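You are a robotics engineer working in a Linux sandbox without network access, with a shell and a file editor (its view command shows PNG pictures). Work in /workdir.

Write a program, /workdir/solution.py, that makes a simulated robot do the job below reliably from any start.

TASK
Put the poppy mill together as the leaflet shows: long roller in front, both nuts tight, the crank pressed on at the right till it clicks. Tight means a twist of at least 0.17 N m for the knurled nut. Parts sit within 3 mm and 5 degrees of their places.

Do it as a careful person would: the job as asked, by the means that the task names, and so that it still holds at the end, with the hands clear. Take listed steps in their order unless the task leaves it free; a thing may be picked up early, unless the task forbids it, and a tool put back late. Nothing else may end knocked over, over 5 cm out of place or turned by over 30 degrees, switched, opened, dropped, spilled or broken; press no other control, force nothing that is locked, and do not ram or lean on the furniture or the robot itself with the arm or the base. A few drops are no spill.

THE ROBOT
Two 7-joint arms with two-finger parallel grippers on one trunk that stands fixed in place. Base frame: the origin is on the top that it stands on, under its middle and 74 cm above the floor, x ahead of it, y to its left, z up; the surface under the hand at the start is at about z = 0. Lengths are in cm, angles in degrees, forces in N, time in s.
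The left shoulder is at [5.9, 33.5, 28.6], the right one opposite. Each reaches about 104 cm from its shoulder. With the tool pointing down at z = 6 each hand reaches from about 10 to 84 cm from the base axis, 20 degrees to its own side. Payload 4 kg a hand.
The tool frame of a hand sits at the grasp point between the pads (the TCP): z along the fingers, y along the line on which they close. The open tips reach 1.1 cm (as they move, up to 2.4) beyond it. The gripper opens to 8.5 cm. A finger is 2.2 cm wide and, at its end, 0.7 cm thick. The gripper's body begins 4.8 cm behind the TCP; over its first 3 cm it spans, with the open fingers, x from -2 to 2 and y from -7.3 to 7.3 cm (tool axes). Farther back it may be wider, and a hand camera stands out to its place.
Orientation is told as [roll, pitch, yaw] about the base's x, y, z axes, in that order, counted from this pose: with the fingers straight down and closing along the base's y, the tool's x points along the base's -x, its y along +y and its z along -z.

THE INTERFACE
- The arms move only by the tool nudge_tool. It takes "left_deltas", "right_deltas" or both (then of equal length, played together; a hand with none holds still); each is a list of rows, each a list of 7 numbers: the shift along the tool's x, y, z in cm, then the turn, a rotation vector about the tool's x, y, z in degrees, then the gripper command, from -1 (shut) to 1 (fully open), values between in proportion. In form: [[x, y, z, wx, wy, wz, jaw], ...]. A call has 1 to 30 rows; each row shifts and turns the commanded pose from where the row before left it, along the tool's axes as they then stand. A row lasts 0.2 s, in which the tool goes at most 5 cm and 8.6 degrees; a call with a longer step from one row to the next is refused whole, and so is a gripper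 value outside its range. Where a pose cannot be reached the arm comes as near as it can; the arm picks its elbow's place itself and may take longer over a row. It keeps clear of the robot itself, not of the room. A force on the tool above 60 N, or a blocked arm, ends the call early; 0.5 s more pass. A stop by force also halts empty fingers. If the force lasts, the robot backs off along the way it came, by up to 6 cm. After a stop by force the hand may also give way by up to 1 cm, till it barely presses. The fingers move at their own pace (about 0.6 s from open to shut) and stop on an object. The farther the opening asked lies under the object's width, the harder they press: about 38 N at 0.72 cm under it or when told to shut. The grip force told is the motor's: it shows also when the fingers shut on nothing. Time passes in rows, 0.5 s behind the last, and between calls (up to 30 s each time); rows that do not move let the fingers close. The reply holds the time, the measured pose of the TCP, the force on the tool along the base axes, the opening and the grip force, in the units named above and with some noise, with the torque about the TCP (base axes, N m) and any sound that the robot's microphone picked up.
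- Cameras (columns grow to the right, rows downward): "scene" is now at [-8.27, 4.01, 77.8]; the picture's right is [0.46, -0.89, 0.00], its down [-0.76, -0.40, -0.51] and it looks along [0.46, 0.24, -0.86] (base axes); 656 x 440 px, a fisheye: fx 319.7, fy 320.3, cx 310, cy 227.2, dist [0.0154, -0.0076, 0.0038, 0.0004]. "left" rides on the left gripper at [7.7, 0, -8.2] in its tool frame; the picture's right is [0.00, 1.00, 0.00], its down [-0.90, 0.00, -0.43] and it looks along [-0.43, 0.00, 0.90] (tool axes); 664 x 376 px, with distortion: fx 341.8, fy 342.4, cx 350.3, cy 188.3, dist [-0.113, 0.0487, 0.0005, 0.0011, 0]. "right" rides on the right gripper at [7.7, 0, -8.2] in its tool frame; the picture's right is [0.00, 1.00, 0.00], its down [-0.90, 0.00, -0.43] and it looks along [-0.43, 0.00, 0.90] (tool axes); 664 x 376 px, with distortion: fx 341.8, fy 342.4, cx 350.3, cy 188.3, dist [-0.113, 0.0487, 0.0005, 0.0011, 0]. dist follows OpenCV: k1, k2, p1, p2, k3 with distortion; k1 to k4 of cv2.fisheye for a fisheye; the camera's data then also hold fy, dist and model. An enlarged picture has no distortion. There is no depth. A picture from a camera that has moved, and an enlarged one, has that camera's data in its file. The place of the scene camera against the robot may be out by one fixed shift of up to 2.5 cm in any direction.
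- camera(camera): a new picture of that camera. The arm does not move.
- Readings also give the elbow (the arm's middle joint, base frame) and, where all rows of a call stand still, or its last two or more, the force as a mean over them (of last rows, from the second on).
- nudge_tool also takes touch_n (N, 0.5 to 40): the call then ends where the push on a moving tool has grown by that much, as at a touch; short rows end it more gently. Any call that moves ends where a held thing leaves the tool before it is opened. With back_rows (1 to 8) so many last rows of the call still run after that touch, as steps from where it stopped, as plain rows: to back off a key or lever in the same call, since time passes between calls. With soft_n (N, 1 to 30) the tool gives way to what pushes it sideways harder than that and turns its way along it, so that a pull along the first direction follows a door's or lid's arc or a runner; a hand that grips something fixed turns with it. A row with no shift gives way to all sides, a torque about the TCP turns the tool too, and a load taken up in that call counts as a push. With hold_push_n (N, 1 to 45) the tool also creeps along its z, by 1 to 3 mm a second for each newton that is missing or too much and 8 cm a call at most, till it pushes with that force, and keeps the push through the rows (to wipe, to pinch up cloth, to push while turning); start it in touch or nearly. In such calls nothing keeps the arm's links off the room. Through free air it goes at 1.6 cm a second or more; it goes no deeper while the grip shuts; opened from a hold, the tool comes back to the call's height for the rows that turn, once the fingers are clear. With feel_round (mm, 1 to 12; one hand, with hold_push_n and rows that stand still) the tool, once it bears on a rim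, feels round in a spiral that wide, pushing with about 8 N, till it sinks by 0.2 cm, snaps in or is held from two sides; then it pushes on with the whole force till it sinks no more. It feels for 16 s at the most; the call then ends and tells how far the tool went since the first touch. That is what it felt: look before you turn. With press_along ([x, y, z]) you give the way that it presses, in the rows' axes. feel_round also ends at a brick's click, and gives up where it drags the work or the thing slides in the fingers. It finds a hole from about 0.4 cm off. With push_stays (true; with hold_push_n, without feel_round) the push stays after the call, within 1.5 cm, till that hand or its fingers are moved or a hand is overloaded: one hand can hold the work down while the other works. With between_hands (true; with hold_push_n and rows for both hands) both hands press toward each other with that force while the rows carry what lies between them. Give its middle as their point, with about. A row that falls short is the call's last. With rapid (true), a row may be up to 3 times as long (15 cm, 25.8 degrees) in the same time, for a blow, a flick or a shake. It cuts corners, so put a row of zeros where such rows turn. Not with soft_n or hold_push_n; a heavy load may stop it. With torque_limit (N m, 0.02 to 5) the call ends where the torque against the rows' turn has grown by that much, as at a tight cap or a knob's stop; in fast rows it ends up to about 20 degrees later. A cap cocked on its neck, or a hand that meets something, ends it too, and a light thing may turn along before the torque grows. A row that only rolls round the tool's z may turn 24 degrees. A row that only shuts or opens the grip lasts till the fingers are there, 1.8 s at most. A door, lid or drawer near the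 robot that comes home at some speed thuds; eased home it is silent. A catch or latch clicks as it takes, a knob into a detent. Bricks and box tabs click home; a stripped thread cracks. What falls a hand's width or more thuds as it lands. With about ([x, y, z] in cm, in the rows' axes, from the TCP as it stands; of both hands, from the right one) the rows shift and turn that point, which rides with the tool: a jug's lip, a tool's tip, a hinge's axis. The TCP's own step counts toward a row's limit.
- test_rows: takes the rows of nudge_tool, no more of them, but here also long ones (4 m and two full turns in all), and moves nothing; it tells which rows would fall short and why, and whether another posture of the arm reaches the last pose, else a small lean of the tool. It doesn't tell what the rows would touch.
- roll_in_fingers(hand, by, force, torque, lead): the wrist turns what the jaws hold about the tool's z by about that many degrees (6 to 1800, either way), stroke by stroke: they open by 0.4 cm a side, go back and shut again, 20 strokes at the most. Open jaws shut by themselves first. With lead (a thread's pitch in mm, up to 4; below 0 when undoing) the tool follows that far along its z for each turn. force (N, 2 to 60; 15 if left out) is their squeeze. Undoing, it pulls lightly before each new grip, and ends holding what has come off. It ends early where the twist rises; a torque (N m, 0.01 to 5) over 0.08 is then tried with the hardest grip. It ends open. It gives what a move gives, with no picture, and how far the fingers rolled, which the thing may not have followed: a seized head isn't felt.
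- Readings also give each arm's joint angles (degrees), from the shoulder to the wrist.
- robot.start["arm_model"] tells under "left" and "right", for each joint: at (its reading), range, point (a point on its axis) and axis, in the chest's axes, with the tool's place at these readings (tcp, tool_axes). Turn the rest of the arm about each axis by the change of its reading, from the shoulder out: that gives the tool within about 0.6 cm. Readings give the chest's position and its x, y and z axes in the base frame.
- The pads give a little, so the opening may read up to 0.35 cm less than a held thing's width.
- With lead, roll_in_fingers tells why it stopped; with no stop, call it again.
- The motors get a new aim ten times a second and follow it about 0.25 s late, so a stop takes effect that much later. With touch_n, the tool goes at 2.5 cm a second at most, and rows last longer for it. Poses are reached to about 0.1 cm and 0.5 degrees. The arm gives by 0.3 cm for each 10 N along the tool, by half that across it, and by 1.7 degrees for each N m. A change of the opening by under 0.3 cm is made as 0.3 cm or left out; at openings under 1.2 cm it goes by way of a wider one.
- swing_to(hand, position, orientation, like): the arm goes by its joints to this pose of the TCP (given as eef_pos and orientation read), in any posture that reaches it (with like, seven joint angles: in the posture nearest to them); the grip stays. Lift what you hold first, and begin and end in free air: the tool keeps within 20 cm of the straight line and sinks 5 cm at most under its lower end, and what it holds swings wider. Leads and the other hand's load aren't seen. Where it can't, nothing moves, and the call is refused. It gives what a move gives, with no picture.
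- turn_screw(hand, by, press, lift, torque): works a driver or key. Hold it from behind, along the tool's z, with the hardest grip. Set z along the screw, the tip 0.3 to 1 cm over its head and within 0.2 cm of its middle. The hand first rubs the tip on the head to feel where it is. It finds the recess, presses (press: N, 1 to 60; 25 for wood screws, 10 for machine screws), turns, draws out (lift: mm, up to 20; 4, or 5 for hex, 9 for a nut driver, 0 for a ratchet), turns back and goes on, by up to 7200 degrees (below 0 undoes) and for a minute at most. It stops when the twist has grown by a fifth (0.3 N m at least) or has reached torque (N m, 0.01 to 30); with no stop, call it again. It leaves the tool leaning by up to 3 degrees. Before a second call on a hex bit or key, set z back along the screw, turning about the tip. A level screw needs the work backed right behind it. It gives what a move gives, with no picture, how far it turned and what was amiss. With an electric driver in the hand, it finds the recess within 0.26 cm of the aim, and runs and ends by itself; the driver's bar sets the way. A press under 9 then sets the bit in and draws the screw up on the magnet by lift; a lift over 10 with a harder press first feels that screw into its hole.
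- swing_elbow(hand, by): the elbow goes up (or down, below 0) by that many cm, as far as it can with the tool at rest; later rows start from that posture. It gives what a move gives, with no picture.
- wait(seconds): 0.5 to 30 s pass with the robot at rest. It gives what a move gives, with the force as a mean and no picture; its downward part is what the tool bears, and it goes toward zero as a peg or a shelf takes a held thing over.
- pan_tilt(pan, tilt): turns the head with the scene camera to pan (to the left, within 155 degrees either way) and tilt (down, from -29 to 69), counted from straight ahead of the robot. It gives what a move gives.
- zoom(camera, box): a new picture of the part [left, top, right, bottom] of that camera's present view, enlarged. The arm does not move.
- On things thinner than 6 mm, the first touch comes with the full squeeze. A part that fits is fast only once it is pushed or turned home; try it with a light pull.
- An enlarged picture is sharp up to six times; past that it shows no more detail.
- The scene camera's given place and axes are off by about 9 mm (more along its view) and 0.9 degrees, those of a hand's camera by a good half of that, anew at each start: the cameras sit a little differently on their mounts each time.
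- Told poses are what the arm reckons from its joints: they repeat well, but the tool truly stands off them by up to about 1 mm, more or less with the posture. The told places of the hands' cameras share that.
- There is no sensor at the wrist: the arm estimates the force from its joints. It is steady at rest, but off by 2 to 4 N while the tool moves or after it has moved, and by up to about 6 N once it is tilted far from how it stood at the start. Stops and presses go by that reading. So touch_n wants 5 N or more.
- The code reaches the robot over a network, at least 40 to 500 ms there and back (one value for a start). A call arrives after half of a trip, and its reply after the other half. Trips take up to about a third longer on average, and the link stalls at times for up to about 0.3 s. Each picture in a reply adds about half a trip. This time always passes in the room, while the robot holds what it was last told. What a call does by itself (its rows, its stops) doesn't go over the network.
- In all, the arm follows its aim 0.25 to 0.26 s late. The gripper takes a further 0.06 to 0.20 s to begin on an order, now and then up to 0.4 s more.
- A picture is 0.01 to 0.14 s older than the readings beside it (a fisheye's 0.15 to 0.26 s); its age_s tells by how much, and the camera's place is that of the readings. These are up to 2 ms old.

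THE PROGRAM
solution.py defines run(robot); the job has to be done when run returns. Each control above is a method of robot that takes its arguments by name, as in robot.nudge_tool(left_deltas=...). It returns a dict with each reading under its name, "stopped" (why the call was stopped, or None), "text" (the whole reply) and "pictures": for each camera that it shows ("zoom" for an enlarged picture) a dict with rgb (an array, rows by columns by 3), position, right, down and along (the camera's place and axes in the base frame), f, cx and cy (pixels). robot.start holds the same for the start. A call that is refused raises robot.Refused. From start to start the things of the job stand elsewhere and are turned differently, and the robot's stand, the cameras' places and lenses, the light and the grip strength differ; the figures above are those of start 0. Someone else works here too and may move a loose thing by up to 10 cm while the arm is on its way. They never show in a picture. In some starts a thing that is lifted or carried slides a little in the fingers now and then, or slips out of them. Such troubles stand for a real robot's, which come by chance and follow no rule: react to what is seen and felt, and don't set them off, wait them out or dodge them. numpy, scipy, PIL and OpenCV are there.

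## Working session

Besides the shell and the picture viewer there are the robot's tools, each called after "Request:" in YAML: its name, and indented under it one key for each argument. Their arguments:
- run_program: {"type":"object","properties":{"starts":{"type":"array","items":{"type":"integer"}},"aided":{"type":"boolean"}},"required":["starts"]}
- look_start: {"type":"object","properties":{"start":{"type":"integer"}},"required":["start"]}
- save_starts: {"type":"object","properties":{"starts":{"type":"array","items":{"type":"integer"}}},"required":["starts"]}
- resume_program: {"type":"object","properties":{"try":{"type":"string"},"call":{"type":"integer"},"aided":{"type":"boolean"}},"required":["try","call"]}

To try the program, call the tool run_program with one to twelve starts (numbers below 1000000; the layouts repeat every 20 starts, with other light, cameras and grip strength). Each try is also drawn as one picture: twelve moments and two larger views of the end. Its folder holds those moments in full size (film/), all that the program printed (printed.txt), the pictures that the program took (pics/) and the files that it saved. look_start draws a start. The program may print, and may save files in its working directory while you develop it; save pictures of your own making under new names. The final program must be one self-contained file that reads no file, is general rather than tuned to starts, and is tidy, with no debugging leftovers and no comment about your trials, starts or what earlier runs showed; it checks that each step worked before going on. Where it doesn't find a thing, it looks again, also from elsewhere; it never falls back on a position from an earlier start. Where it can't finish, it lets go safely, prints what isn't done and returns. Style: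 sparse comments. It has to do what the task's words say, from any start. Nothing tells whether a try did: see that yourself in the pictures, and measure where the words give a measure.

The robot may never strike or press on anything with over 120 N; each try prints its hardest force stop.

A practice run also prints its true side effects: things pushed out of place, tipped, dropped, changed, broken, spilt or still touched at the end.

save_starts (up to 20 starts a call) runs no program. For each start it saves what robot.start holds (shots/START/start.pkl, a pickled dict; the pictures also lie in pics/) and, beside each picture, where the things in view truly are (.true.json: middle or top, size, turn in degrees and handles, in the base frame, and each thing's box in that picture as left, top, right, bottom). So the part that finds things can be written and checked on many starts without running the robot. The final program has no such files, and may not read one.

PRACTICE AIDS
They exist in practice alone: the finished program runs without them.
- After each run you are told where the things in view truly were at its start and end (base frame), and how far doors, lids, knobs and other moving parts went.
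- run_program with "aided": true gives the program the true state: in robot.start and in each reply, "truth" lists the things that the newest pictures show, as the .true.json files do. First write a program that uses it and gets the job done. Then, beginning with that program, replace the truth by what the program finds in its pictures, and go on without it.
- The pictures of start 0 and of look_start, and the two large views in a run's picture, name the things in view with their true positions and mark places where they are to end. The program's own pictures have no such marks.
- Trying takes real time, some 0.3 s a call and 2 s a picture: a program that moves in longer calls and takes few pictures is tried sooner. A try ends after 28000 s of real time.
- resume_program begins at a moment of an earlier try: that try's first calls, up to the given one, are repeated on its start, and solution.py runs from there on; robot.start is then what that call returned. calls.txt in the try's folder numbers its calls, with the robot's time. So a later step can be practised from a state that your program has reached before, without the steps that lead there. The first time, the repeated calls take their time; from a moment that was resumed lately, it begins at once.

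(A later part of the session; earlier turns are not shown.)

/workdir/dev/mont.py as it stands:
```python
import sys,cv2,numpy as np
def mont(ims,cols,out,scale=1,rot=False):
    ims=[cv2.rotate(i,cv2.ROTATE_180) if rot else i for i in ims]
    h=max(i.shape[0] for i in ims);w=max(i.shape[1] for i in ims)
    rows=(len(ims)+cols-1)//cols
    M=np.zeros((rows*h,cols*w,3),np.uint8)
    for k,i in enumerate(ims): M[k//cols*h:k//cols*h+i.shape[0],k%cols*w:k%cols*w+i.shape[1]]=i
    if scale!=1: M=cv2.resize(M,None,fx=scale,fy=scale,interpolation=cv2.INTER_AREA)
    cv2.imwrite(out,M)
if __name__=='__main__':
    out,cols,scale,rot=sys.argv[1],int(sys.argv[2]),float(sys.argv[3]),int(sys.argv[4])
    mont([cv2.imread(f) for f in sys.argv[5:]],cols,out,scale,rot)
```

```bash
cd /workdir; cat src/e_bench.py
```

```text
# ---------------------------------------------------------------- knowing where things are

GRID = np.stack(np.meshgrid(np.arange(-10, 100, 2.0), np.arange(-74, 75, 2.0), [0.0]), -1).reshape(-1, 3)
TABLE = (0, 0, 1, 0)
FIXTURES = ["body", "leaflet", "rest"]
SURE, HINT = 0.5, 0.2
FINE = (0.3, 0.15, 0.07, 0.04)
KNOWN, TUMBLED = (0.07, 0.07, 0.04, 0.05, 0.05, 0.15), (1.5, 1.5, 1.5, 15, 15, 15)


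def around(name, T, margin):
    shape = PARTS[name].shape
    return (apply(T, shape.verts)[:, None] + margin * np.r_[np.eye(3), -np.eye(3)]).reshape(-1, 3)


def middle_of(name, T):
    return apply(T, PARTS[name].shape.middle)


class Bench:
    def __init__(self, robot):
        self.robot = robot
        self.arms = [Arm(robot, side) for side in ("left", "right")]
        self.head = Camera("scene", [1.5] * 3 + [0.7] * 3)
        self.trunk = Shape(POST + [lathe(COLUMN, "paper", at(*arm.shoulder[:2])) for arm in self.arms])
        self.places, self.hints, self.leads, self.fitted, self.walls = {}, {}, {}, [], []
        self.handled, self.trusted = set(), set()
        self.outline, self.bare, self.seen = None, np.zeros(len(GRID), bool), np.zeros(len(GRID), bool)

    def things(self, *skip):
        return [(PARTS[n].shape, T) for n, T in self.places.items() if n not in skip] + [(self.trunk, np.eye(4))]

    def room(self, arm, *skip):
        others = [solid for other in self.arms if arm and other is not arm for solid in other.solids()]
        return Room(self.things(*skip) + others, [TABLE] + self.walls)

    def hiders(self, arm, *skip):
        held = [(PARTS[arm.held].shape, arm.T @ arm.hold)] if arm.held and arm.held not in skip else []
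        return self.things(*skip) + held + [(hand_shape(round(arm.opening, 1), 6), arm.T)]

    def inside(self, points):
        """How far the points lie inside the table's edge."""
        return -np.max(points[:, :2] @ self.outline[:, :2].T + self.outline[:, 2], axis=1)

    def on_table(self, points):
        return self.inside(points) > -1

    # moving about

    def travel(self, arm, goal):
        legs = route(arm, goal, self.room(arm))
        for leg in legs or []:
            arm.follow(leg)
        return legs is not None

    def park(self, arm):
        outward, roll = np.sign(arm.shoulder[1]), np.clip(arm.posture(arm.T)[2], 70, 290)
        for bearing in (45, 32, 20, 5, -10):
            T = arm.pose_for([np.radians(outward * bearing), 38, 72, *-Z, roll])
            if not arm.parked and self.inside(T[None, :3, 3])[0] > 8 and self.travel(arm, T):
                arm.raise_elbow()
                arm.parked = True

    def reach(self, arm, goal):
        for other in self.arms:
            if other is not arm:
                self.park(other)
        return self.travel(arm, goal)

    def move(self, arm, goal):
        if not self.reach(arm, goal):
            raise Trouble(f"the {arm.side} arm finds no clear way")

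    def rise(self, arm):
        """Lifts a hand out of the head's sight and rolls it away from its stop."""
        tool = arm.T[:3, 2]
        roll = angle_about(tool, np.cross(arm.T[:3, 3] - WRIST * tool - arm.elbow, tool), arm.T[:3, 1])
        path = line(arm.T, arm.pose_for([arm.settings(arm.T)[0], 39, 78, *-Z, 70 if roll > 0 else 290]), 4)
        arm.asked = 8.5
        if arm.can_follow(path):
            arm.follow(path)
            arm.raise_elbow()

    def look_at(self, point, distance, arms, roll=None, unlike=None):
        """Brings a hand's camera to where it sees the point; tells which arm, if any."""
        options, room = [], self.room(None)
        for arm, lean, yaw in itertools.product(arms, (0, 20, -20, 40, -40), range(0, 360, 15)):
            lens = rot_z(yaw) @ rot_y(lean) @ DOWN @ arm.mount
            lens[:3, 3] = point - distance * lens[:3, 2]
            T = lens @ inv(arm.mount)
            _, _, its_roll, play = arm.posture(T)
            turn = abs(its_roll - roll) / 30 if roll else abs(its_roll - arm.posture(arm.T)[2]) / 150
            if play > 5 and (unlike is None or lens[:3, 2] @ unlike < 0.8):
                options.append((abs(lean) / 20 + turn + 10 / play + apart(arm.T, T)[0] / 50, arm, T, lens[:3, 3]))
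        tried = 0
        for _, arm, T, eye in sorted(options, key=lambda option: option[0]):
            near = point + 3 * unit(eye - point)
            blocked = any(shape.hides(apply(inv(P), eye), apply(inv(P), [near]))[0]
                          for shape, P in self.things() if np.linalg.norm(apply(P, shape.middle) - point) > 2)
            if not blocked and room.whole_gap(arm, T) > 2.5:
                if self.reach(arm, T):
                    return arm
                tried += 1
                if tried == 4:
                    break
        return None

    def look_twice(self, point, *skip):
        looks = []
        for _ in range(2):
            arm = self.look_at(point, 28, self.arms, unlike=looks[0][0].T[:3, 2] if looks else None)
            if arm:
                looks.append((arm.picture(), self.hiders(arm, *skip)))
        return looks

    # finding things

    def head_view(self):
        raw = self.robot.camera(camera="scene")["pictures"]["scene"]
        height, width = raw["rgb"].shape[:2]
        zooms = []
        for down, right in itertools.product((-0.3, 0.13), (-0.5, 0.5, 0)):
            middle = np.array([raw["cx"], raw["cy"]]) + raw["f"] * np.array([right * (0.83 + 0.4 * down), down])
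            half = raw["f"] * (0.31 + 0.15 * down)
            corners = np.clip([*(middle - half), *(middle + half)], 0, [width, height] * 2)
            zooms.append(self.robot.zoom(camera="scene", box=[int(v) for v in corners])["pictures"]["zoom"])
        return View(mosaic(raw, zooms), self.head)

    def note_table(self, view, others):
        uv = view.project(GRID)
        green = lookup(cv2.erode(view.chance("table"), np.ones((7, 7))), uv[None])[0] > 0.6
        visible = view.sees(GRID + 0.5 * Z, others)
        self.bare[visible] = green[visible]
        self.seen |= visible
        if view.camera is self.head and (green & visible).sum() > 50:
            self.outline = ConvexHull(GRID[green & visible, :2]).equations

    def note_wall(self):
        """The wall stands at the table's edge behind the mill."""
        corners = cv2.boxPoints(cv2.minAreaRect(GRID[self.inside(GRID) > -0.1, :2].astype(np.float32)))
        middles = (corners + np.roll(corners, 1, axis=0)) / 2
        normals = unit(middles - corners.mean(0))
        k = np.argmax(normals @ self.places["body"][:2, 0])
        self.walls = [(*-normals[k], 0, normals[k] @ middles[k])]

    def spot(self, view, name, others, spread=ON_TABLE):
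        """Looks all over the head's picture for a thing that lies as it usually does."""
        kind = PARTS[name]
        score, T = find(view, kind, kind.lies[:kind.usual], self.on_table, others, spread)
        if score > (SURE if name != "leaflet" else HINT):
            self.places[name] = T
        elif score > HINT:
            self.hints[name] = middle_of(name, T)
        return name in self.places

    def survey(self):
        for arm in self.arms:
            self.rise(arm)
        for pan, tilt in ((0, 62), (35, 55), (-35, 55), (0, 45)):
            self.robot.pan_tilt(pan=pan, tilt=tilt)
            view, arms = self.head_view(), [solid for arm in self.arms for solid in arm.solids()]
            self.note_table(view, arms)
            if self.outline is not None and self.spot(view, "body", self.things() + arms, spread=(1, 1, 1, 0.01, 0.01, 8)):
                break
        else:
            raise Trouble("the mill's body is nowhere to be seen")
        for name in list(PARTS)[1:]:
            self.spot(view, name, self.things() + arms, spread=(1, 1, 1, 0.01, 0.01, 8))
        self.note_wall()
        self.align_head(view, arms, self.calibrate_hands())
        self.hunt()
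        if "long roller" in self.places and "short roller" in self.places:
            self.tell_rollers_apart()

    def calibrate_hands(self):
        """Finds the hands' cameras on their mounts from the body and the pads; tells where the body truly is."""
        shape, body = PARTS["body"].shape, None
        for arm in self.arms:
            terms, pad_terms = [], []
            rolls = (60, 120, 200, 280) if arm.posture(arm.T)[2] < 180 else (300, 240, 160, 80)
            for roll in rolls:
                known = self.places["body"] if body is None else body.T
                if not self.look_at(apply(known, (0, 0, 9)), 27, [arm], roll):
                    continue
                view, hiders = arm.picture(), self.hiders(arm, *self.places)
                if not terms:
                    score, T = find(view, PARTS["body"], [np.eye(4)], lambda p: np.linalg.norm(p - known[:3, 3], axis=1) < 8,
                                    hiders, (1, 1, 1, 1, 1, 8))
                    if score < 0.4:
                        continue
                    guess = Guess(at(*T[:2, 3]) @ rot_z(turn_of(T)[2]), (1, 1, 0.05, 0.01, 0.01, 8))
                    guess.T = T
                pads, sleeves = pad_shapes(arm.opening)
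                terms.append((view, shape, guess, False, hiders))
                pad_terms.append((view, pads, Guess(np.eye(4), np.ones(6)), True, [(sleeves, view.tool)]))
                adjust(terms, [guess, arm.camera.fix], (0.5, 0.25, 0.12))
            if len(terms) < 3:
                raise Trouble(f"the {arm.side} hand's camera doesn't get to see the mill")
            adjust(terms + pad_terms, [guess, arm.camera.fix], (0.1, 0.06, 0.04))
            if min(match(view, shape, guess.T, hiders).score for view, _, _, _, hiders in terms) < 0.45:
                raise Trouble(f"the {arm.side} hand's views of the mill don't agree")
            body = guess
        return at(*body.T[:2, 3]) @ rot_z(turn_of(body.T)[2])

    def align_head(self, view, arms, body):
        """Corrects the head's camera, and what it has shown, by the body's true place."""
        change = body @ inv(self.places["body"])
        self.head.fix.T = inv(view.told) @ change @ view.T
        self.places = {name: change @ T for name, T in self.places.items()}
        guesses = {name: Guess(T, ON_TABLE) for name, T in self.places.items()}
        for name, guess in guesses.items():
            guess.prior[2, 3] -= min((guess.T[2, 3] - lie[2, 3] for lie in PARTS[name].lies[:PARTS[name].usual]
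                                      if np.allclose(lie[2, :3], guess.T[2, :3], atol=0.1)), key=abs)
        terms = [(view, PARTS[n].shape, guess, False, self.things(n) + arms) for n, guess in guesses.items()]
        adjust(terms, [term[2] for term in terms[1:]] + [self.head.fix], (0.5, 0.3, 0.2, 0.12))
        self.places = {name: guess.T for name, guess in guesses.items()}
        self.seen[:], self.bare[:] = False, False
        self.note_table(view, self.things() + arms)
        self.note_wall()

    def tell_rollers_apart(self):
        """Finds which of the rollers' four ends has the long axle."""
        names = ["long roller", "short roller"]
        poses = [self.places[name] for name in names]
        looks = self.look_twice((poses[0] + poses[1])[:3, 3] / 2, *names)
        poses = [settle(looks, PARTS["short roller"].shape, T, ON_TABLE)[3] for T in poses]
        ends = [(k, T @ flip) for k, T in enumerate(poses) for flip in PARTS["short roller"].alike[:2]]
        barrels = [(PARTS["short roller"].shape, T) for T in poses]
        k, T = max(ends, key=lambda end: sum(match(view, AXLE_STUB, end[1], hiders + barrels).score for view, hiders in looks))
        self.places.update({"long roller": T, "short roller": poses[1 - k]})

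    def unseen_views(self):
        """Takes the hands' cameras to where the head's can't see, the likeliest places first."""
        open_to_view = (~self.seen | ~self.bare) & (self.inside(GRID) > 2) & (GRID[:, 0] > 4)
        for shape, T in self.things():
            open_to_view &= cKDTree(apply(T, shape.cloud[shape.cloud[:, 2] < 27])[:, :2]).query(GRID[:, :2])[0] > 1.5
        worth = open_to_view * np.exp(-np.linalg.norm(GRID - self.places["body"][:3, 3], axis=1) / 25)
        groups = cKDTree(GRID).query_ball_point(GRID, 7)
        for _ in range(16):
            if not worth.any():
                return
            best = np.argmax([worth[group].sum() * (worth[k] > 0) for k, group in enumerate(groups)])
            worth[np.linalg.norm(GRID - GRID[best], axis=1) < 3] = 0
            arm = self.look_at(GRID[best] + Z, 30, self.arms)
            if not arm:
                worth[groups[best]] *= 0.2
                continue
            view = arm.picture()
            worth[view.sees(GRID + Z, self.hiders(arm))] *= 0.05
            self.note_table(view, self.hiders(arm))
            yield arm, view

    def missing(self):
        return [name for name in PARTS if name not in self.places and name not in FIXTURES]

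    def lose(self, name, *poses):
        """Forgets a part's place, and keeps the poses near which it may be."""
        known = [self.places.pop(name)] if name in self.places else []
        self.leads[name] = [*poses, *known]

    def lies_of(self, name):
        kind = PARTS[name]
        return kind.lies if name in self.handled or "roller" in name else kind.lies[:kind.usual]

    def candidates(self, looks, name, point, fallen):
        """Poses in which the part may lie near the point, fitted to all the views."""
        kind, reach = PARTS[name], lambda p: np.linalg.norm(p[:, :2] - point[:2], axis=1) < 18
        if not fallen:
            starts = [T for (view, hiders), lie in itertools.product(looks, self.lies_of(name))
                      for T in search(view, kind, [lie], reach, hiders, 3)]
            return [settle(looks, kind.shape, T, ON_TABLE) for T in starts + self.leads.get(name, [])]
        things, starts = Room(self.things(), []).tree, list(self.leads.get(name, []))
        for (view, hiders), height in itertools.product(looks, (0.5 * kind.shape.radius, 5, 9.5, 14, 21)):
            def area(p):
                return reach(p) & (things.query(p + height * Z)[0] < kind.shape.radius + 2)

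            found = search(view, kind, [shifted(T, height * Z) for T in kind.slants], area, hiders[-1:], 6, 20)
            starts += [settle([(view, hiders[-1:])], kind.shape, T, TUMBLED, 1.5)[3] for T in found]
        fits = sorted((settle(looks, kind.shape, T, TUMBLED, 2.5) for T in starts), key=lambda fit: -fit[0])
        return fits + [settle(looks, kind.shape, fit[3] @ S, TUMBLED) for fit in fits[:4] for S in (np.eye(4), rot_z(180))]

    def seek(self, name, point, fallen=False):
        """Looks at a place from two sides for a part, and again if it turns up at the pictures' edge."""
        for _ in range(2):
            looks = self.look_twice(point)
            fits = self.candidates(looks, name, point, False) if looks else []
            if fallen and looks and not any(score > 0.68 and share > 0.5 for _, score, share, _ in fits):
                fits += self.candidates(looks, name, point, True)
            _, score, share, T = max(fits, key=lambda fit: fit[0], default=(0, 0, 0, None))
            if score < 0.4:
                return False
            before, point = point, middle_of(name, T)
            if np.linalg.norm(point - before) < 4 or share > 0.8 and score > 0.62:
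                break
        if score > SURE and share > 0.25:
            self.places[name] = T
            self.trusted.add(name)
        return name in self.places

    def hunt(self):
        """Follows up the hints for the parts that have no place, then searches what is hidden from the head."""
        for name in self.missing():
            if name in self.hints:
                self.seek(name, self.hints.pop(name))
            if name not in self.places and self.leads.get(name):
                point = middle_of(name, self.leads[name][0])
                below = Room(self.things(), []).points
                below = below[(np.linalg.norm(below[:, :2] - point[:2], axis=1) < 2) & (below[:, 2] < point[2]), 2]
                self.seek(name, np.r_[point[:2], np.max(below, initial=0) + 1], name in self.handled)
        views = self.unseen_views()
        while self.missing() and (look := next(views, None)):
            hiders = self.hiders(look[0])
            for name in self.missing():
                score, T = find(look[1], PARTS[name], self.lies_of(name), self.on_table, hiders)
                if score > 0.35:
                    self.seek(name, middle_of(name, T), name in self.handled)

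    def find_again(self):
        for arm in self.arms:
            self.park(arm)
        view, arms = self.head_view(), [solid for arm in self.arms for solid in arm.solids()]
        for name, T in list(self.places.items()):
            score, share, _ = match(view, PARTS[name].shape, T, self.things(name) + arms)
            if name not in self.fitted + ["body", "leaflet"] and share > 0.6 and score < 0.3:
                self.lose(name)
        if "rest" not in self.places and not self.spot(view, "rest", self.things() + arms) and "rest" in self.leads:
            self.places["rest"] = self.leads["rest"][0]
        for name in self.missing():
            score, T = find(view, PARTS[name], self.lies_of(name), self.on_table, self.things() + arms)
            if score > 0.35:
                self.hints[name] = middle_of(name, T)
        self.seen[:] = False
        self.note_table(view, self.things() + arms)
        self.hunt()

    def inspect(self, arm, name):
        """Makes sure of a part's place from close by."""
        T, shape, hiders = self.places[name], PARTS[name].shape, self.hiders(arm, name)
        view = arm.picture(around(name, T, 1.5))
        guess = Guess(T, (1, 1, 0.05, 0.3, 0.3, 8))
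        adjust([(view, shape, guess, False, hiders)], [guess], (0.5,) + FINE)
        score, share, _ = match(view, shape, guess.T, hiders)
        as_known = name in self.trusted and apart(T, guess.T)[0] < 0.4
        if score < (0.4 if as_known else 0.6) or share < 0.2:
            self.lose(name)
            raise Trouble(f"the {name} isn't where it was")
        self.places[name] = guess.T
```

```bash
cd /workdir; cat src/f_handle.py
```

```text
# ---------------------------------------------------------------- taking and placing

BACK = 8.0
Way = collections.namedtuple("Way", "cost poses")
Plan = collections.namedtuple("Plan", "arm grip width opening poses")


def strain(arm, T):
    """How awkward tool poses are, and the hand's roll in them."""
    _, wrist, roll, play = arm.posture(T)
    cost = tilt_of(T) / 20 + 8 / np.maximum(play, 1) + np.linalg.norm(wrist - arm.shoulder, axis=-1) / 60
    return np.where((play > 1) & (tilt_of(T) < 92), cost, np.inf), roll


def squeeze_cost(gap):
    return np.inf if gap < 0.1 else 4 * max(0, 0.7 - gap)


def through(poses):
    return poses[:1] + [T for A, B in zip(poses, poses[1:]) for T in line(A, B)]


def lowered(place, height, short_by=(0,)):
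    return [Way(2.5 * gap, [shifted(place, height * Z), shifted(place, gap * Z)]) for gap in short_by]


class Planner(Bench):
    def __init__(self, robot):
        super().__init__(robot)
        self.spurned = collections.defaultdict(float)

    def pick_cost(self, arm, name, grip, width, room, own):
        """What it costs to close in on a grip, and how wide to open for it."""
        T = self.places[name] @ grip
        if box_gap(apply(inv(T), own), hand_boxes(min(width + 0.5, 8.5))) < 0.05:
            return np.inf, 0
        lifted = shifted(T, 3 * Z)
        if min(room.arm_gap(arm, T), room.arm_gap(arm, T @ at(z=-BACK))) < 1 or room.hand_gap(lifted, width) < 0.1:
            return np.inf, 0
        best = (np.inf, 0)
        for extra in (2.2, 1.5, 0.9):
            opening = min(width + extra, 8.5)
            cost = (2.2 - extra) / 2
            for back in (0, 1.5, 3, 5, BACK):
                if cost < best[0]:
                    P = T @ at(z=-back)
                    near = 2 * box_gap(apply(inv(P), own), hand_boxes(opening))
                    cost = max(cost, squeeze_cost(min(room.hand_gap(P, opening), near + 0.05)))
            best = min(best, (cost, opening))
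        return best

    def place_cost(self, arm, tools, width, room):
        if min(room.arm_gap(arm, T) for T in tools) < 1:
            return np.inf
        leaving = [(tools[-1] @ at(z=-back), min(width + 0.6, 8.5)) for back in (0, 1.5, 3, 5)]
        gap = FAR
        for T, opening in leaving + [(T, width) for T in through(tools)]:
            if gap >= 0.1:
                gap = min(gap, room.hand_gap(T, opening))
        return squeeze_cost(gap) / 2

    def choose(self, name, ways, upright=False, ignore=()):
        """The best arm, grip and way for a part. A way is a list of the part's poses that ends at its place."""
        kind, room = PARTS[name], self.room(None, name, *ignore)
        clutter = Room(self.things(name, "body", *self.fitted, *ignore), self.walls)
        ways = [way for way in ways if min(clutter.gap(apply(T, kind.shape.cloud[::2])) for T in through(way.poses)) > 0.4]
        holder = next((arm for arm in self.arms if arm.held == name), None)
        if not ways:
            return None
        choices = [(inv(holder.hold), holder.opening, 0)] if holder else kind.grips
        here = holder.T @ holder.hold if holder else self.places[name]
        grips = np.array([grip for grip, _, _ in choices])
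        ends = np.array([[[way.poses[k] @ S for k in (0, -1)] for S in kind.alike] for way in ways])
        options = []
        for arm in [holder] if holder else self.arms:
            start, roll = strain(arm, here @ grips)
            start = np.maximum(start, strain(arm, here @ grips @ at(z=-BACK))[0]) + [cost for _, _, cost in choices]
            start = np.zeros(1) if holder else start + np.where(tilt_of(here @ grips) < 70, self.spurned[name, arm.side], np.inf)
            usable = np.flatnonzero(np.isfinite(start))
            tools = ends[:, :, :, None] @ grips[usable]
            finish, end_roll = strain(arm, tools)
            total = finish.max(2) + np.abs(end_roll[:, :, 1] - roll[usable]) / 200 + start[usable]
            total += np.array([way.cost for way in ways])[:, None, None]
            if upright:
                total[tilt_of(tools[:, :, 1]) > 4] = np.inf
            options += [(total[w, s, g], self.arms.index(arm), w, s, usable[g]) for w, s, g in np.argwhere(np.isfinite(total))]
        own, picks, puts, best = apply(here, kind.shape.cloud), {}, {}, (np.inf, None)
        for cost, a, w, s, g in sorted(options):
            if cost >= best[0] - 0.2 or len(puts) > 1500:
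                break
            arm, (grip, width, _) = self.arms[a], choices[g]
            if (a, g) not in picks:
                picks[a, g] = (0, width) if holder else self.pick_cost(arm, name, grip, width, room, own)
            if cost + picks[a, g][0] >= best[0]:
                continue
            poses = [T @ kind.alike[s] for T in ways[w].poses]
            key = (a, w, (np.round(poses[-1] @ grip, 2) + 0.0).tobytes())
            if key not in puts:
                puts[key] = self.place_cost(arm, [T @ grip for T in poses], width, room)
            if cost + picks[a, g][0] + puts[key] < best[0]:
                best = (cost + picks[a, g][0] + puts[key], Plan(arm, grip, width, picks[a, g][1], poses))
        return best[1]

    def free_spots(self, name, near):
        """Bare places on the table, within easy reach and away from the work."""
        radius, body = PARTS[name].shape.radius, self.places["body"]
        taken = [apply(T, shape.cloud[apply(T, shape.cloud)[:, 2] < 27]) for shape, T in self.things(name)]
        taken.append(apply(body, [(-15, 0, 0), (-20, 0, 0), (-7, -13, 0), (4, -13, 0)]))
        clear = np.minimum(cKDTree(np.vstack(taken)[:, :2]).query(GRID[:, :2])[0], self.inside(GRID) - 2) - radius
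        reach = np.min([np.abs(np.linalg.norm(GRID[:, :2] - arm.shoulder[:2], axis=1) - 40) for arm in self.arms], axis=0)
        cost = np.maximum(7 - clear, 0) + reach / 5 + np.linalg.norm(GRID - near, axis=1) / 15
        cost += np.linalg.norm(GRID - body[:3, 3], axis=1) / 20 + np.where(clear > 2, 3 * ~self.seen, np.inf)
        spots = []
        while len(spots) < 4 and np.isfinite(cost.min()):
            spots.append(GRID[np.argmin(cost)])
            cost[np.linalg.norm(GRID - spots[-1], axis=1) < 12] = np.inf
        return spots

    def plan_aside(self, name, near):
        """A plan that lays a part on a free spot, as nearly the right way up as it can."""
        spots = self.free_spots(name, near)
        for lie, spot in itertools.product(PARTS[name].on_table, spots):
            yaws = [0] if name.startswith("nut") and abs(lie[2, 2]) > 0.9 else range(0, 360, 30)
            plan = self.choose(name, [way for yaw in yaws for way in lowered(at(*spot) @ rot_z(yaw) @ lie, 3)])
            if plan:
                return plan
        return None

    def blocker(self, name, ways, upright):
        """The loose part that keeps this one from being taken or placed, if any does."""
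        loose = [n for n in self.places if n not in FIXTURES + self.fitted + [name]]
        plan = self.choose(name, ways, upright, loose) if loose else None
        if plan is None:
            return None
        poses = through(plan.poses)
        tools = [T @ plan.grip for T in poses + [self.places[name]]]

        def gap(other):
            room = Room([(PARTS[other].shape, self.places[other])], [])
            return min([room.hand_gap(T, plan.opening) for T in tools] + [room.arm_gap(plan.arm, T) for T in tools]
                       + [room.gap(apply(T, PARTS[name].shape.cloud[::2])) for T in poses])

        return min(loose, key=gap)


class Handler(Planner):
    def take(self, name, plan):
        """Picks a part up; tells whether it lay as the plan had it."""
        arm, expected = plan.arm, self.places[name]
        arm.asked = plan.opening
        if not self.reach(arm, expected @ plan.grip @ at(z=-BACK)):
            self.spurned[name, arm.side] += 1.5
            return False
        self.inspect(arm, name)
        distance, angle = apart(expected, self.places[name])
        if distance > 0.6 or angle > 8:
            return False
        T = self.places[name] @ plan.grip
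        if not arm.can_follow(line(arm.T, T) + line(T, shifted(T, 3 * Z))):
            self.spurned[name, arm.side] += 1.5
            return False
        arm.way_out = [T @ at(z=-BACK)]
        arm.go(T @ at(z=-4.5))
        if arm.feel(T, 10) > 0.25:
            raise Trouble(f"the fingers met something on their way to the {name}")
        arm.set_jaws(SHUT)
        if not max(-0.45, 0.05 - plan.width) < arm.opening - plan.width < 0.35:
            arm.set_jaws(plan.opening)
            raise Trouble(f"the fingers didn't close on the {name}")
        arm.held, arm.hold, arm.way_out = name, inv(plan.grip), [shifted(T, 3 * Z)]
        self.lose(name)
        self.handled.add(name)
        arm.go(arm.way_out[0], 0.7)
        arm.way_out = []
        return True

    def sight(self, arm, also=()):
        """Measures how the part sits in the hand, in a picture that takes in some other points too."""
        name, shape = arm.held, PARTS[arm.held].shape
        view = arm.picture(np.vstack([around(name, arm.T @ arm.hold, 1), *also]))
        hiders, best, pads = self.hiders(arm, name), (0.0, None), at(z=tip_reach(arm.opening) - 0.5)
        for slide, swing in itertools.product((0, 0.6), (0, 12, -12, 25, -25)):
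            hold = Guess(pads @ pose((0, 0, slide), (0, swing, 0)) @ inv(pads) @ arm.hold, (0.3, 0.06, 0.3, 1, 5, 1))
            adjust([(view, shape, hold, True, hiders)], [hold], FINE)
            score = match(view, shape, arm.T @ hold.T, hiders).score
            if score > best[0] + 0.03:
                best = (score, hold.T)
            if best[0] > 0.6:
                break
        if best[0] < 0.35:
            raise Trouble(f"the {name} doesn't sit in the fingers as it was taken")
        arm.hold = best[1]
        return view

    def locate(self, arm, view, anchor):
        """Where this hand's camera sees a thing whose place is already known well."""
        guess = Guess(self.places[anchor], KNOWN)
        adjust([(view, PARTS[anchor].shape, guess, False, self.hiders(arm, anchor))], [guess], FINE[1:])
        return guess.T

    def let_go(self, arm):
        room, width = self.room(arm), arm.opening
        roomy = (extra for extra in (2, 1.2)
                 if min(room.hand_gap(arm.T @ at(z=-back), min(width + extra, 8.5)) for back in (0, 2, 4)) > 0.25)
        self.places[arm.held], arm.held = arm.T @ arm.hold, None
        arm.set_jaws(min(width + next(roomy, 0.7), 8.5))
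        self.withdraw(arm)

    def withdraw(self, arm):
        room, T, arm.way_out = self.room(arm), arm.T, []
        for back in np.arange(1, 17):
            further = arm.T @ at(z=-back)
            if arm.posture(further)[3] < 0 or back > 3 and room.whole_gap(arm, further) < 0.1:
                break
            T = further
            if back >= 6 and room.whole_gap(arm, T) > 2.3:
                break
        arm.go(T, 1.2)

    def back_out(self, arm):
        while arm.way_out:
            arm.go(arm.way_out.pop(), 0.8)

    def check(self, arm, name, anchor, poses):
        """Measures a part that should have one of these poses; tells its pose against the anchor."""
        shape, hiders = PARTS[name].shape, self.hiders(arm, name)
        view = arm.picture(np.vstack([around(name, T, 3) for T in poses]))
        base, found = self.locate(arm, view, anchor), []
        for T in poses:
            guess = Guess(T, (0.3, 0.3, 0.3, 3, 3, 3))
            adjust([(view, shape, guess, False, hiders)], [guess], FINE)
            found.append((match(view, shape, guess.T, hiders).score, inv(base) @ guess.T))
        score, T = max(found, key=lambda f: f[0])
        if score < 0.35:
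            self.lose(name, poses[len(poses) // 2])
            raise Trouble(f"the {name} isn't to be seen where it was put")
        self.places[name] = self.places[anchor] @ T
        return T

    def lay_down(self, name, plan):
        arm = plan.arm
        self.move(arm, plan.poses[0] @ inv(arm.hold))
        self.sight(arm)
        above, down = (T @ inv(arm.hold) for T in plan.poses)
        arm.go(above)
        arm.way_out = [above]
        arm.feel(shifted(down, -0.2 * Z), 6)
        self.let_go(arm)
        self.trusted.add(name)
        self.inspect(arm, name)

    def set_aside(self, name):
        plan = self.plan_aside(name, middle_of(name, self.places[name]))
        if plan is None:
            raise Trouble(f"neither hand can get hold of the {name}")
        if self.take(name, plan):
            self.lay_down(name, plan)

    def free_hands(self):
        """Backs both hands out and puts down what they hold."""
        for arm in self.arms:
            if arm.slipped:
                self.lose(arm.held, arm.T @ arm.hold, *self.leads[arm.held])
                arm.held, arm.slipped = None, False
                self.withdraw(arm)
            self.back_out(arm)
            if arm.held:
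                plan = self.plan_aside(arm.held, arm.T[:3, 3] * [1, 1, 0])
                if plan is None:
                    raise Trouble(f"there is nowhere to put the {arm.held} down")
                self.lay_down(arm.held, plan)
```

```bash
cd /workdir; cat src/g_job.py dev/hooks.py dev/main.py dev/env.py dev/t1.py
```

```text
# ---------------------------------------------------------------- the leaflet's steps

def scuttle_ways():
    return [Way(lift / 8 + (15 - start) / 2, [at(x, 0, FLOOR + z) for x, z in (
        (-start, lift), (-2, lift), (-2, 0.25), (SCUTTLE_X, 0.25), (SCUTTLE_X, 0))])
        for lift in (0.8, 2.2, 3.7) for start in (15, 13.5)]


def crank_pose(swing, y=CRANK_SEAT):
    return at(-SLOT_X, -y, AXLE_Z) @ rot_y(90 + swing) @ rot_x(90)


def crank_ways():
    return [Way(abs(swing) / 60, [crank_pose(swing, AXLE_END + 1.2), crank_pose(swing)]) for swing in range(-90, 91, 15)]


def lowering(title, names, place, height, short_by=(0,), anchor="body"):
    return Step(title, names, anchor, place, lowered(place, height, short_by))


Step = collections.namedtuple("Step", "title names anchor place ways")
SIDES = (("left", STUD_Y), ("right", -STUD_Y))
STEPS = [
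    Step("scuttle", ["scuttle"], "body", at(SCUTTLE_X, 0, FLOOR), scuttle_ways()),
    lowering("long roller", ["long roller"], at(-SLOT_X, 0, AXLE_Z), 5.2),
    lowering("short roller", ["short roller"], at(SLOT_X, 0, AXLE_Z), 5.2, (0, 0.3, 0.6, 1, 1.5, 2, 2.6)),
    *[lowering(f"{side} keeper", ["keeper 1", "keeper 2"], at(0, y, KEEPER_Z), 3) for side, y in SIDES],
    *[Step(f"{side} nut", ["nut 1", "nut 2"], "body", at(0, y, NUT_Z), lowered(at(0, y, STUD_TOP - 0.1), 1.2))
      for side, y in SIDES],
    Step("crank", ["crank"], "body", crank_pose(0), crank_ways()),
    lowering("hopper", ["hopper"], at(z=LEDGE_Z), 4.5),
    lowering("cover", ["cover"], at(z=HOPPER_TOP - COVER_LIP), 4, anchor="hopper"),
]


def misplacement(name, T, place):
    """By how many cm and degrees a part is off its place; a round one may have any turn about its axis."""
    off = inv(place) @ T
    if "roller" in name or "nut" in name or name == "crank":
        k = 1 if "roller" in name else 2
        along = abs(off[k, k]) if name == "short roller" else off[k, k]
        return np.linalg.norm(off[:3, 3]), np.degrees(np.arccos(np.clip(along, -1, 1)))
    return np.linalg.norm(off[:3, 3]), min(apart(S, off)[1] for S in PARTS[name].alike)


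class Job(Handler):
    def fit(self, step):
        for _ in range(15):
            try:
                self.free_hands()
                if self.attempt(step):
                    return
            except Trouble as trouble:
                print(f"{step.title}: {trouble}")
        raise Trouble(f"the {step.title} can't be fitted")

    def attempt(self, step):
        """Fits a part, or else does what has to come first; tells whether it is in place."""
        names = [name for name in step.names if name not in self.fitted]
        if self.missing():
            self.find_again()
        anchor = self.places[step.anchor]
        names = sorted((name for name in names if name in self.places),
                       key=lambda name: apart(self.places[name], anchor @ step.place)[0])
        if not names:
            raise Trouble("the part is nowhere to be seen")
        ways, upright = [Way(way.cost, [anchor @ T for T in way.poses]) for way in step.ways], "nut" in step.title
        for name in names:
            plan = self.choose(name, ways, upright)
            if plan:
                break
        else:
            self.set_aside(self.blocker(names[0], ways, upright) or names[0])
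            return False
        if not self.take(name, plan):
            return False
        found = self.put_in(step, name, plan.arm, [inv(anchor) @ T for T in plan.poses])
        distance, angle = misplacement(name, found, step.place)
        if distance > 0.27 or angle > 4.5:
            raise Trouble(f"the {name} sits {distance:.1f} cm and {angle:.0f} degrees off its place")
        self.fitted.append(name)
        return True

    def aim(self, step, arm, poses):
        """Brings the held part to the start of its way in; tells the tool's poses along that way."""
        anchor = self.places[step.anchor]
        self.move(arm, anchor @ poses[0] @ inv(arm.hold))
        view = self.sight(arm, [(anchor @ poses[1])[:3, 3] + 2.5 * np.r_[np.eye(3), -np.eye(3)]])
        anchor = self.locate(arm, view, step.anchor)
        tools = [anchor @ T @ inv(arm.hold) for T in poses]
        room = self.room(None)
        if min(room.hand_gap(T, arm.opening) for T in through(tools)) < 0.02 or not arm.can_follow(through(tools)):
            raise Trouble(f"the {arm.held} has slid in the fingers and has to be taken anew")
        arm.go(tools[0])
        return tools

    def put_in(self, step, name, arm, poses):
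        """Takes the held part along its way in and lets go; tells where it then is against the anchor."""
        insert = self.start_nut if "nut" in name else self.press_on if name == "crank" else self.slide_in
        for _ in range(3):
            tools = self.aim(step, arm, poses)
            arm.way_out = tools[:1]
            if insert(arm, tools):
                break
            self.back_out(arm)
        else:
            self.spurned[name, arm.side] += 1
            raise Trouble(f"the {name} doesn't go home")
        if "nut" in name:
            return self.tighten(arm, name, step.place)
        self.let_go(arm)
        if name == "crank":
            self.robot.wait(seconds=4)
            return self.check(arm, name, "body", [self.places["body"] @ crank_pose(swing) for swing in range(-90, 91, 10)])
        lands = shifted(poses[-1], Z * (step.place[2, 3] - poses[-1][2, 3]))
        return self.check(arm, name, step.anchor, [self.places[step.anchor] @ lands])

    def slide_in(self, arm, tools):
        for T in tools[1:-1]:
            if arm.feel(T) > 0.3:
                return False
            arm.way_out.append(T)
        return arm.feel(shifted(tools[-1], -0.1 * Z)) < 0.3

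    def start_nut(self, arm, tools):
        if np.linalg.norm(arm.hold[:2, 3] - arm.hold[:2, 2] / arm.hold[2, 2] * arm.hold[2, 3]) > 0.6:
            raise Trouble("the nut sits askew in the fingers")
        return 0.3 < arm.feel(shifted(tools[-1], -0.6 * Z), 6, 0.1) < 0.8

    def tighten(self, arm, name, place):
        """Runs the nut down, looking after every two turns how far it has come."""
        body, self.places[name], arm.held = self.places["body"], arm.T @ arm.hold, None
        arm.way_out = [shifted(arm.T, 4 * Z)]
        arm.roll(240, TIGHT)
        torque, stops = TIGHT, 0
        for _ in range(9):
            found = self.check(arm, name, "body", [self.places[name]])
            left = found[2, 3] - NUT_Z
            if stops == 2 or misplacement(name, shifted(found, -left * Z), place)[0] > 0.3:
                break
            grasp = apply(self.places[name], (0, 0, 0.35 + tip_reach(2.45)))
            arm.go(at(*grasp) @ rot_z(turn_of(arm.T @ inv(DOWN))[2]) @ DOWN)
            if arm.roll(120 if stops else np.clip(360 * left / PITCH, 360, 720), torque):
                stops += 1
            elif left < 0.05:
                torque = max(0.2, torque - 0.03)
        self.withdraw(arm)
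        if stops < 2:
            raise Trouble("the nut doesn't come tight")
        return found

    def press_on(self, arm, tools):
        way = unit(tools[-1][:3, 3] - tools[0][:3, 3])
        if arm.feel(shifted(tools[-1], 0.3 * way), 8, 0.1) > 1.1:
            return False
        for push in (14, 18, 22, 26, 30, 35):
            reply = arm.nudge([arm.T] * 12, hold_push_n=push, press_along=[float(v) for v in way @ arm.T[:3, :3]])
            if any(sound in reply.get("heard", "") for sound in ("snap", "click")):
                return True
        return False


# ================= development hooks
import pickle, time, os
np.set_printoptions(precision=2, suppress=True, linewidth=200)
class Counting:
    def __init__(s, robot, n=0): s._r, s.n, s.start, s.Refused, s.clock = robot, n, robot.start, robot.Refused, 0; s.last=None
    def __getattr__(s, k):
        f = getattr(s._r, k)
        def call(**kw):
            s.n += 1
            r = f(**kw)
            s.clock = r.get('clock', s.clock); s.last = r
            if 'truth' in r: s.truth = r['truth']
            if k not in ('zoom', 'camera', 'test_rows'):
                LOG.append((s.n, k, {a: b for a, b in kw.items() if 'deltas' not in a}, r['text']))
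                st = r.get('stopped') or ''
                if st and 'as much as was asked' not in st and 'torque asked' not in st or r.get('heard'): say('   >', k, st[:110], r.get('heard'))
            return r
        return call
LOG, VIEWS, ROBOT = [], [], [None]
import builtins
def say(*a):
    with open('say.txt', 'a') as f: builtins.print(f'[{ROBOT[0].n} {ROBOT[0].clock:.0f}s]', *a, file=f)
def print(*a):
    say('PRINT', *a); builtins.print(f'[{ROBOT[0].n}]', *a, flush=True)
def six(T): return np.r_[T[:3, 3], turn_of(T)]
def overlay(view, objs, hiders=()):
    im = np.ascontiguousarray(view.rgb[:, :, ::-1]).copy()
    for k, (sh, T) in enumerate(objs):
        P, _ = view.edge_spots(sh, T, list(hiders), sh.radius / 40)
        for u in view.project(apply(T, P)): im[int(round(u[1])), int(round(u[0]))] = (255, 255, 0)
    return im if view.tool is None else np.ascontiguousarray(im[::-1, ::-1])
_match = match
def match(view, shape, T, others):
    r = _match(view, shape, T, others)
    name = ([n for n, k in KINDS.items() if k.shape is shape] + ['stub'])[0]
    import inspect as _i
    who = _i.stack()[1].function
    if who not in ('find', 'settle', 'find_again'):
        if name == 'crank' and who == 'check' and r[0] < 0.4: return r
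        say('  match', who, name, np.round(r[:2], 2))
        if view.tool is not None:
            cv2.imwrite(f'o{ROBOT[0].n:03d}_{name.replace(" ", "_")}.jpg', overlay(view, [(shape, T)], others))
    return r
_find = find
def find(view, kind, lies, area, others, spread=ON_TABLE):
    r = _find(view, kind, lies, area, others, spread)
    name = [n for n, k in KINDS.items() if k is kind][0]
    say('  find', view.camera.name, name, round(r[0], 2), None if r[1] is None else six(r[1]))
    if r[1] is not None and view.tool is not None: cv2.imwrite(f'o{ROBOT[0].n:03d}_find_{name.replace(" ", "_")}.jpg', overlay(view, [(kind.shape, r[1])], others))
    return r
_picture = Arm.picture
def picture(self, points=None):
    v = _picture(self, points)
    VIEWS.append(dict(n=ROBOT[0].n, rgb=v.rgb, f=v.f, centre=v.centre, told=v.told, tool=v.tool, fix=self.camera.fix.T.copy(), side=self.side, opening=self.opening, table=v.table, held=self.held, hold=self.hold, places=dict(JOB[0].places)))
    return v
Arm.picture = picture
JOB = [None]
_head = Bench.head_view
def head_view(self):
    v = _head(self)
    VIEWS.append(dict(n=ROBOT[0].n, rgb=v.rgb, f=v.f, centre=v.centre, told=v.told, tool=None, fix=self.head.fix.T.copy(), side='scene', table=v.table, places=dict(self.places), arms=[(a.T, a.elbow, a.opening) for a in self.arms]))
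    return v
Bench.head_view = head_view
_look_twice = Bench.look_twice
def look_twice(self, point, *skip):
    self._looks = _look_twice(self, point, *skip); say('  looks', len(self._looks), 'at', point)
    return self._looks
Bench.look_twice = look_twice
_cand = Bench.candidates
def candidates(self, looks, name, point, fallen):
    t0 = time.process_time(); r = _cand(self, looks, name, point, fallen); top = sorted(r, key=lambda f: -f[0])
    shown = []
    for f in top:
        if len(shown) < 3 and all(max(apart(f[3], g[3])) > 8 for g in shown): shown.append(f); say('  cand', name, fallen, np.round(f[:3], 2), six(f[3]), f'{time.process_time() - t0:.1f}s')
    if top: cv2.imwrite(f'o{ROBOT[0].n:03d}_seek{int(fallen)}.jpg', np.hstack([overlay(v, [(PARTS[name].shape, top[0][3])], h) for v, h in looks]))
    return r
Bench.candidates = candidates
def finish_logs():
    with open('log.txt', 'w') as f:
        for n, k, kw, t in LOG: f.write(f'--- {n} {k} {kw}\n{t}\n')
    for v in VIEWS: v['rgb'] = cv2.imencode('.png', v['rgb'])[1]
    pickle.dump(VIEWS, open('views.pkl', 'wb'))


def _wrap(cls, name, before=None, after=None):
    f = getattr(cls, name)
    def g(self, *a, **k):
        t0 = time.process_time()
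        if before: before(self, *a, **k)
        r = f(self, *a, **k)
        if after: after(self, r, time.process_time() - t0, *a, **k)
        return r
    setattr(cls, name, g)
def _plan(self, p, dt, name, *a, **k):
    if p is None: say('choose', name, 'NONE', k, f'{dt:.1f}s'); return
    A, B = self.places[name] @ p.grip if name in self.places else p.arm.T, p.poses[-1] @ p.grip
    say('choose', name, p.arm.side, 'w', p.width, 'open', p.opening, 'pick', A[:3, 3], f'tilt {tilt_of(A):.0f} roll {p.arm.posture(A)[2]:.0f} play {p.arm.posture(A)[3]:.0f}',
        'put', B[:3, 3], f'tilt {tilt_of(B):.0f} roll {p.arm.posture(B)[2]:.0f} play {p.arm.posture(B)[3]:.0f}', f'{dt:.1f}s')
_wrap(Planner, 'choose', after=_plan)
_wrap(Arm, 'feel', after=lambda s, r, dt, T, *a, **k: say('  feel short', round(r, 2), 'err', six(inv(T) @ s.T), 'F', s.force))
_wrap(Arm, 'set_jaws', after=lambda s, r, dt, o: say('  jaws', o, s.opening, 'F', s.force))
_wrap(Handler, 'sight', before=lambda s, arm, *a: setattr(s, '_h', arm.hold), after=lambda s, r, dt, arm, *a: say('  sight hold', (arm.hold - s._h)[:3, 3], turn_of(arm.hold @ inv(s._h))))
_wrap(Handler, 'locate', after=lambda s, r, dt, arm, view, anchor: (match(view, PARTS[anchor].shape, r, s.hiders(arm, anchor)), say('  anchor', six(inv(s.places[anchor]) @ r))))
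_wrap(Handler, 'check', after=lambda s, r, dt, arm, name, *a: say('CHECK', name, six(r)))
_wrap(Handler, 'set_aside', before=lambda s, name: print('ASIDE', name))
_wrap(Job, 'attempt', before=lambda s, step: snapshot(s))
_wrap(Job, 'slide_in', after=lambda s, r, dt, arm, t: r or print('caught', arm.held))
_wrap(Arm, 'raise_elbow', before=lambda s: setattr(s, '_e', s.elbow), after=lambda s, r, dt: s._e is s.elbow or say('  elbow', s.side, s._e, s.elbow, s.posture(s.T)[0]))
_wrap(Bench, 'find_again', before=lambda s: say('FIND AGAIN'))
_wrap(Arm, 'roll', after=lambda s, r, dt, by, tq: say('  roll', round(by), tq, r, ROBOT[0].last.get('fingers rolled'), 'z', s.T[2, 3]))
_wrap(Job, 'press_on', after=lambda s, r, dt, arm, t: say('PRESS', r, LOG[-1][2], six(inv(s.places['body']) @ arm.T @ arm.hold)))
_wrap(Bench, 'inspect', before=lambda s, arm, n: setattr(s, '_p', s.places[n]), after=lambda s, r, dt, arm, n: say('  inspect', n, six(s.places[n]), 'moved', np.round(apart(s._p, s.places[n]), 2)))
_wrap(Bench, 'travel', after=lambda s, r, dt, arm, goal: say('  travel', arm.side, r, goal[:3, 3], 'err', six(inv(goal) @ arm.T), 'elbow off', round(float(np.linalg.norm(arm.elbow - arm.posture(arm.T)[0]))), [round(v) for v in ROBOT[0].last.get(arm.side + '_joint angles', [])[:3]], f'{dt:.1f}s'))
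def snapshot(job):
    arms = [{k: v for k, v in a.__dict__.items() if k != 'robot'} for a in job.arms]
    flat = lambda c: dict(T=c.fix.T, table=c.table)
    for a in arms: a['camera'] = flat(a['camera'])
    d = {k: v for k, v in job.__dict__.items() if k not in ('robot', 'arms', 'head', 'trunk') and k[0] != '_'}
    pickle.dump((d, arms, flat(job.head)), open(f'state{ROBOT[0].n}.pkl', 'wb'))
def restore(robot, path):
    d, arms, head = pickle.load(open(path, 'rb'))
    start0 = pickle.load(open(os.path.dirname(path) + '/start.pkl', 'rb'))
    now, robot.start = robot.start, start0
    job = Job(robot); job.__dict__.update(d); pickle.dump(start0, open('start.pkl', 'wb'))
    job.head.fix.T, job.head.table = head['T'], head['table']
    for a, s in zip(job.arms, arms):
        c = s.pop('camera'); a.__dict__.update(s); a.camera.fix.T, a.camera.table = c['T'], c['table']
    return job
def run(robot):
    ROBOT[0] = robot = Counting(robot, int(RESUME.split('state')[-1][:-4]) if RESUME else 0)
    try:
        if RESUME: job = JOB[0] = restore(robot, '/workdir/runs/' + RESUME)
        else:
            pickle.dump(dict(robot.start), open('start.pkl', 'wb'))
            job = JOB[0] = Job(robot); job.survey()
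        for step in STEPS[len(job.fitted):UPTO]:
            snapshot(job); say('==== STEP', step.title)
            job.fit(step)
        for arm in job.arms: job.park(arm)
        snapshot(job); print('END')
    except Trouble as e: print('TROUBLE', e); snapshot(JOB[0])
    finally: finish_logs()
import sys,glob,pickle,json,time
sys.path.insert(0,'/workdir/dev')
from mont import mont
for _f in sorted(glob.glob('/workdir/src/[a-z]_*.py')): exec(compile(open(_f).read(),_f,'exec'))
np.set_printoptions(precision=2,suppress=True,linewidth=200)
def draw(view,objs,im=None,col=(255,255,0),step=.1):
    if im is None: im=np.ascontiguousarray(view.rgb[:,:,::-1]).copy()
    for k,(sh,T) in enumerate(objs):
        P,_=view.edge_spots(sh,T,objs[:k]+objs[k+1:],step)
        for u in view.project(apply(T,P)): im[int(round(u[1])),int(round(u[0]))]=col
    return im
def yaw(T): return np.degrees(np.arctan2(T[1,0],T[0,0]))
def views(run):
    out=[]
    for d in pickle.load(open(f'/workdir/runs/{run}/views.pkl','rb')):
        cam=Camera(d['side'],[.5]*6); cam.fix.T=d['fix']; cam.table=d['table']; T=d['told']
        v=View(dict(rgb=cv2.imdecode(d['rgb'],1),f=d['f'],cx=d['centre'][0],cy=d['centre'][1],position=T[:3,3],right=T[:3,0],down=T[:3,1],along=T[:3,2]),cam,d['tool'])
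        v.d=d; out.append(v)
    return {v.d['n']:v for v in out}
def six(T): return np.r_[T[:3,3],turn_of(T)]
def big(view,objs,box=None,k=3,step=.05,hiders=()):
    im=cv2.resize(np.ascontiguousarray(view.rgb[:,:,::-1]),None,fx=k,fy=k,interpolation=cv2.INTER_CUBIC)
    for sh,T in objs:
        P,_=view.edge_spots(sh,T,list(hiders),step)
        for u in (view.project(apply(T,P))+.5)*k-.5: im[int(round(u[1])),int(round(u[0]))]=(255,255,0)
    im=im[::-1,::-1]
    if box: im=im[box[1]*k:box[3]*k,box[0]*k:box[2]*k]
    return np.ascontiguousarray(im)
class Fake:
    Refused=RuntimeError
    def __init__(s,start): s.start=start
    def test_rows(s,**k): return {}
def load(run,n):
    d,arms,head=pickle.load(open(f'/workdir/runs/{run}/state{n}.pkl','rb'))
    job=Job(Fake(pickle.load(open(f'/workdir/runs/{run}/start.pkl','rb')))); job.__dict__.update(d)
    job.head.fix.T,job.head.table=head['T'],head['table']
    for a,s in zip(job.arms,arms):
        c=s.pop('camera'); a.__dict__.update(s); a.camera.fix.T,a.camera.table=c['T'],c['table']
    return job
def ways_of(job,step): return [Way(w.cost,[job.places[step.anchor]@T for T in w.poses]) for w in step.ways]
exec(open('/workdir/dev/env.py').read())
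from scipy.spatial import Delaunay
def scene(s):
    L=pickle.load(open((glob.glob(f'/workdir/runs/009_start{s}/log.pkl')+glob.glob(f'/workdir/runs/010_start{s}/log.pkl'))[0],'rb'))
    cam=Camera('scene',[1.5]*3+[.7]*3)
    return View(mosaic(L[1],L[2:8]),cam),L
if __name__=='__main__':
  for s in map(int,sys.argv[1:]):
    v,L=scene(s)
    grid=np.stack(np.meshgrid(np.arange(-10,100,1.),np.arange(-75,75,1.),[0.]),-1).reshape(-1,3)
    uv=v.project(grid); t=cv2.erode(v.chance('table'),np.ones((7,7)))
    ok=v.holds(uv)&(lookup(t,uv[None])[0]>.6)
    hull=Delaunay(cv2.convexHull(grid[ok,:2].astype(np.float32))[:,0])
    area=lambda P: hull.find_simplex(P[:,:2])>=0
    known=[];txt=f'{s}: '
    for n in PARTS:
        k=PARTS[n]; t0=time.time()
        lies=k.lies[:k.usual] if 'roller' not in n else [at(z=2.78)]
        sc,T=find(v,k,lies,area,known,(1,1,1,.01,.01,8))
        txt+=f'{n[:4]} {sc:.2f} '
        if T is not None and sc>.2: known.append((k.shape,T))
    print(txt,flush=True)
    cv2.imwrite(f'/tmp/s{s}.png',draw(v,known,step=.25))
```

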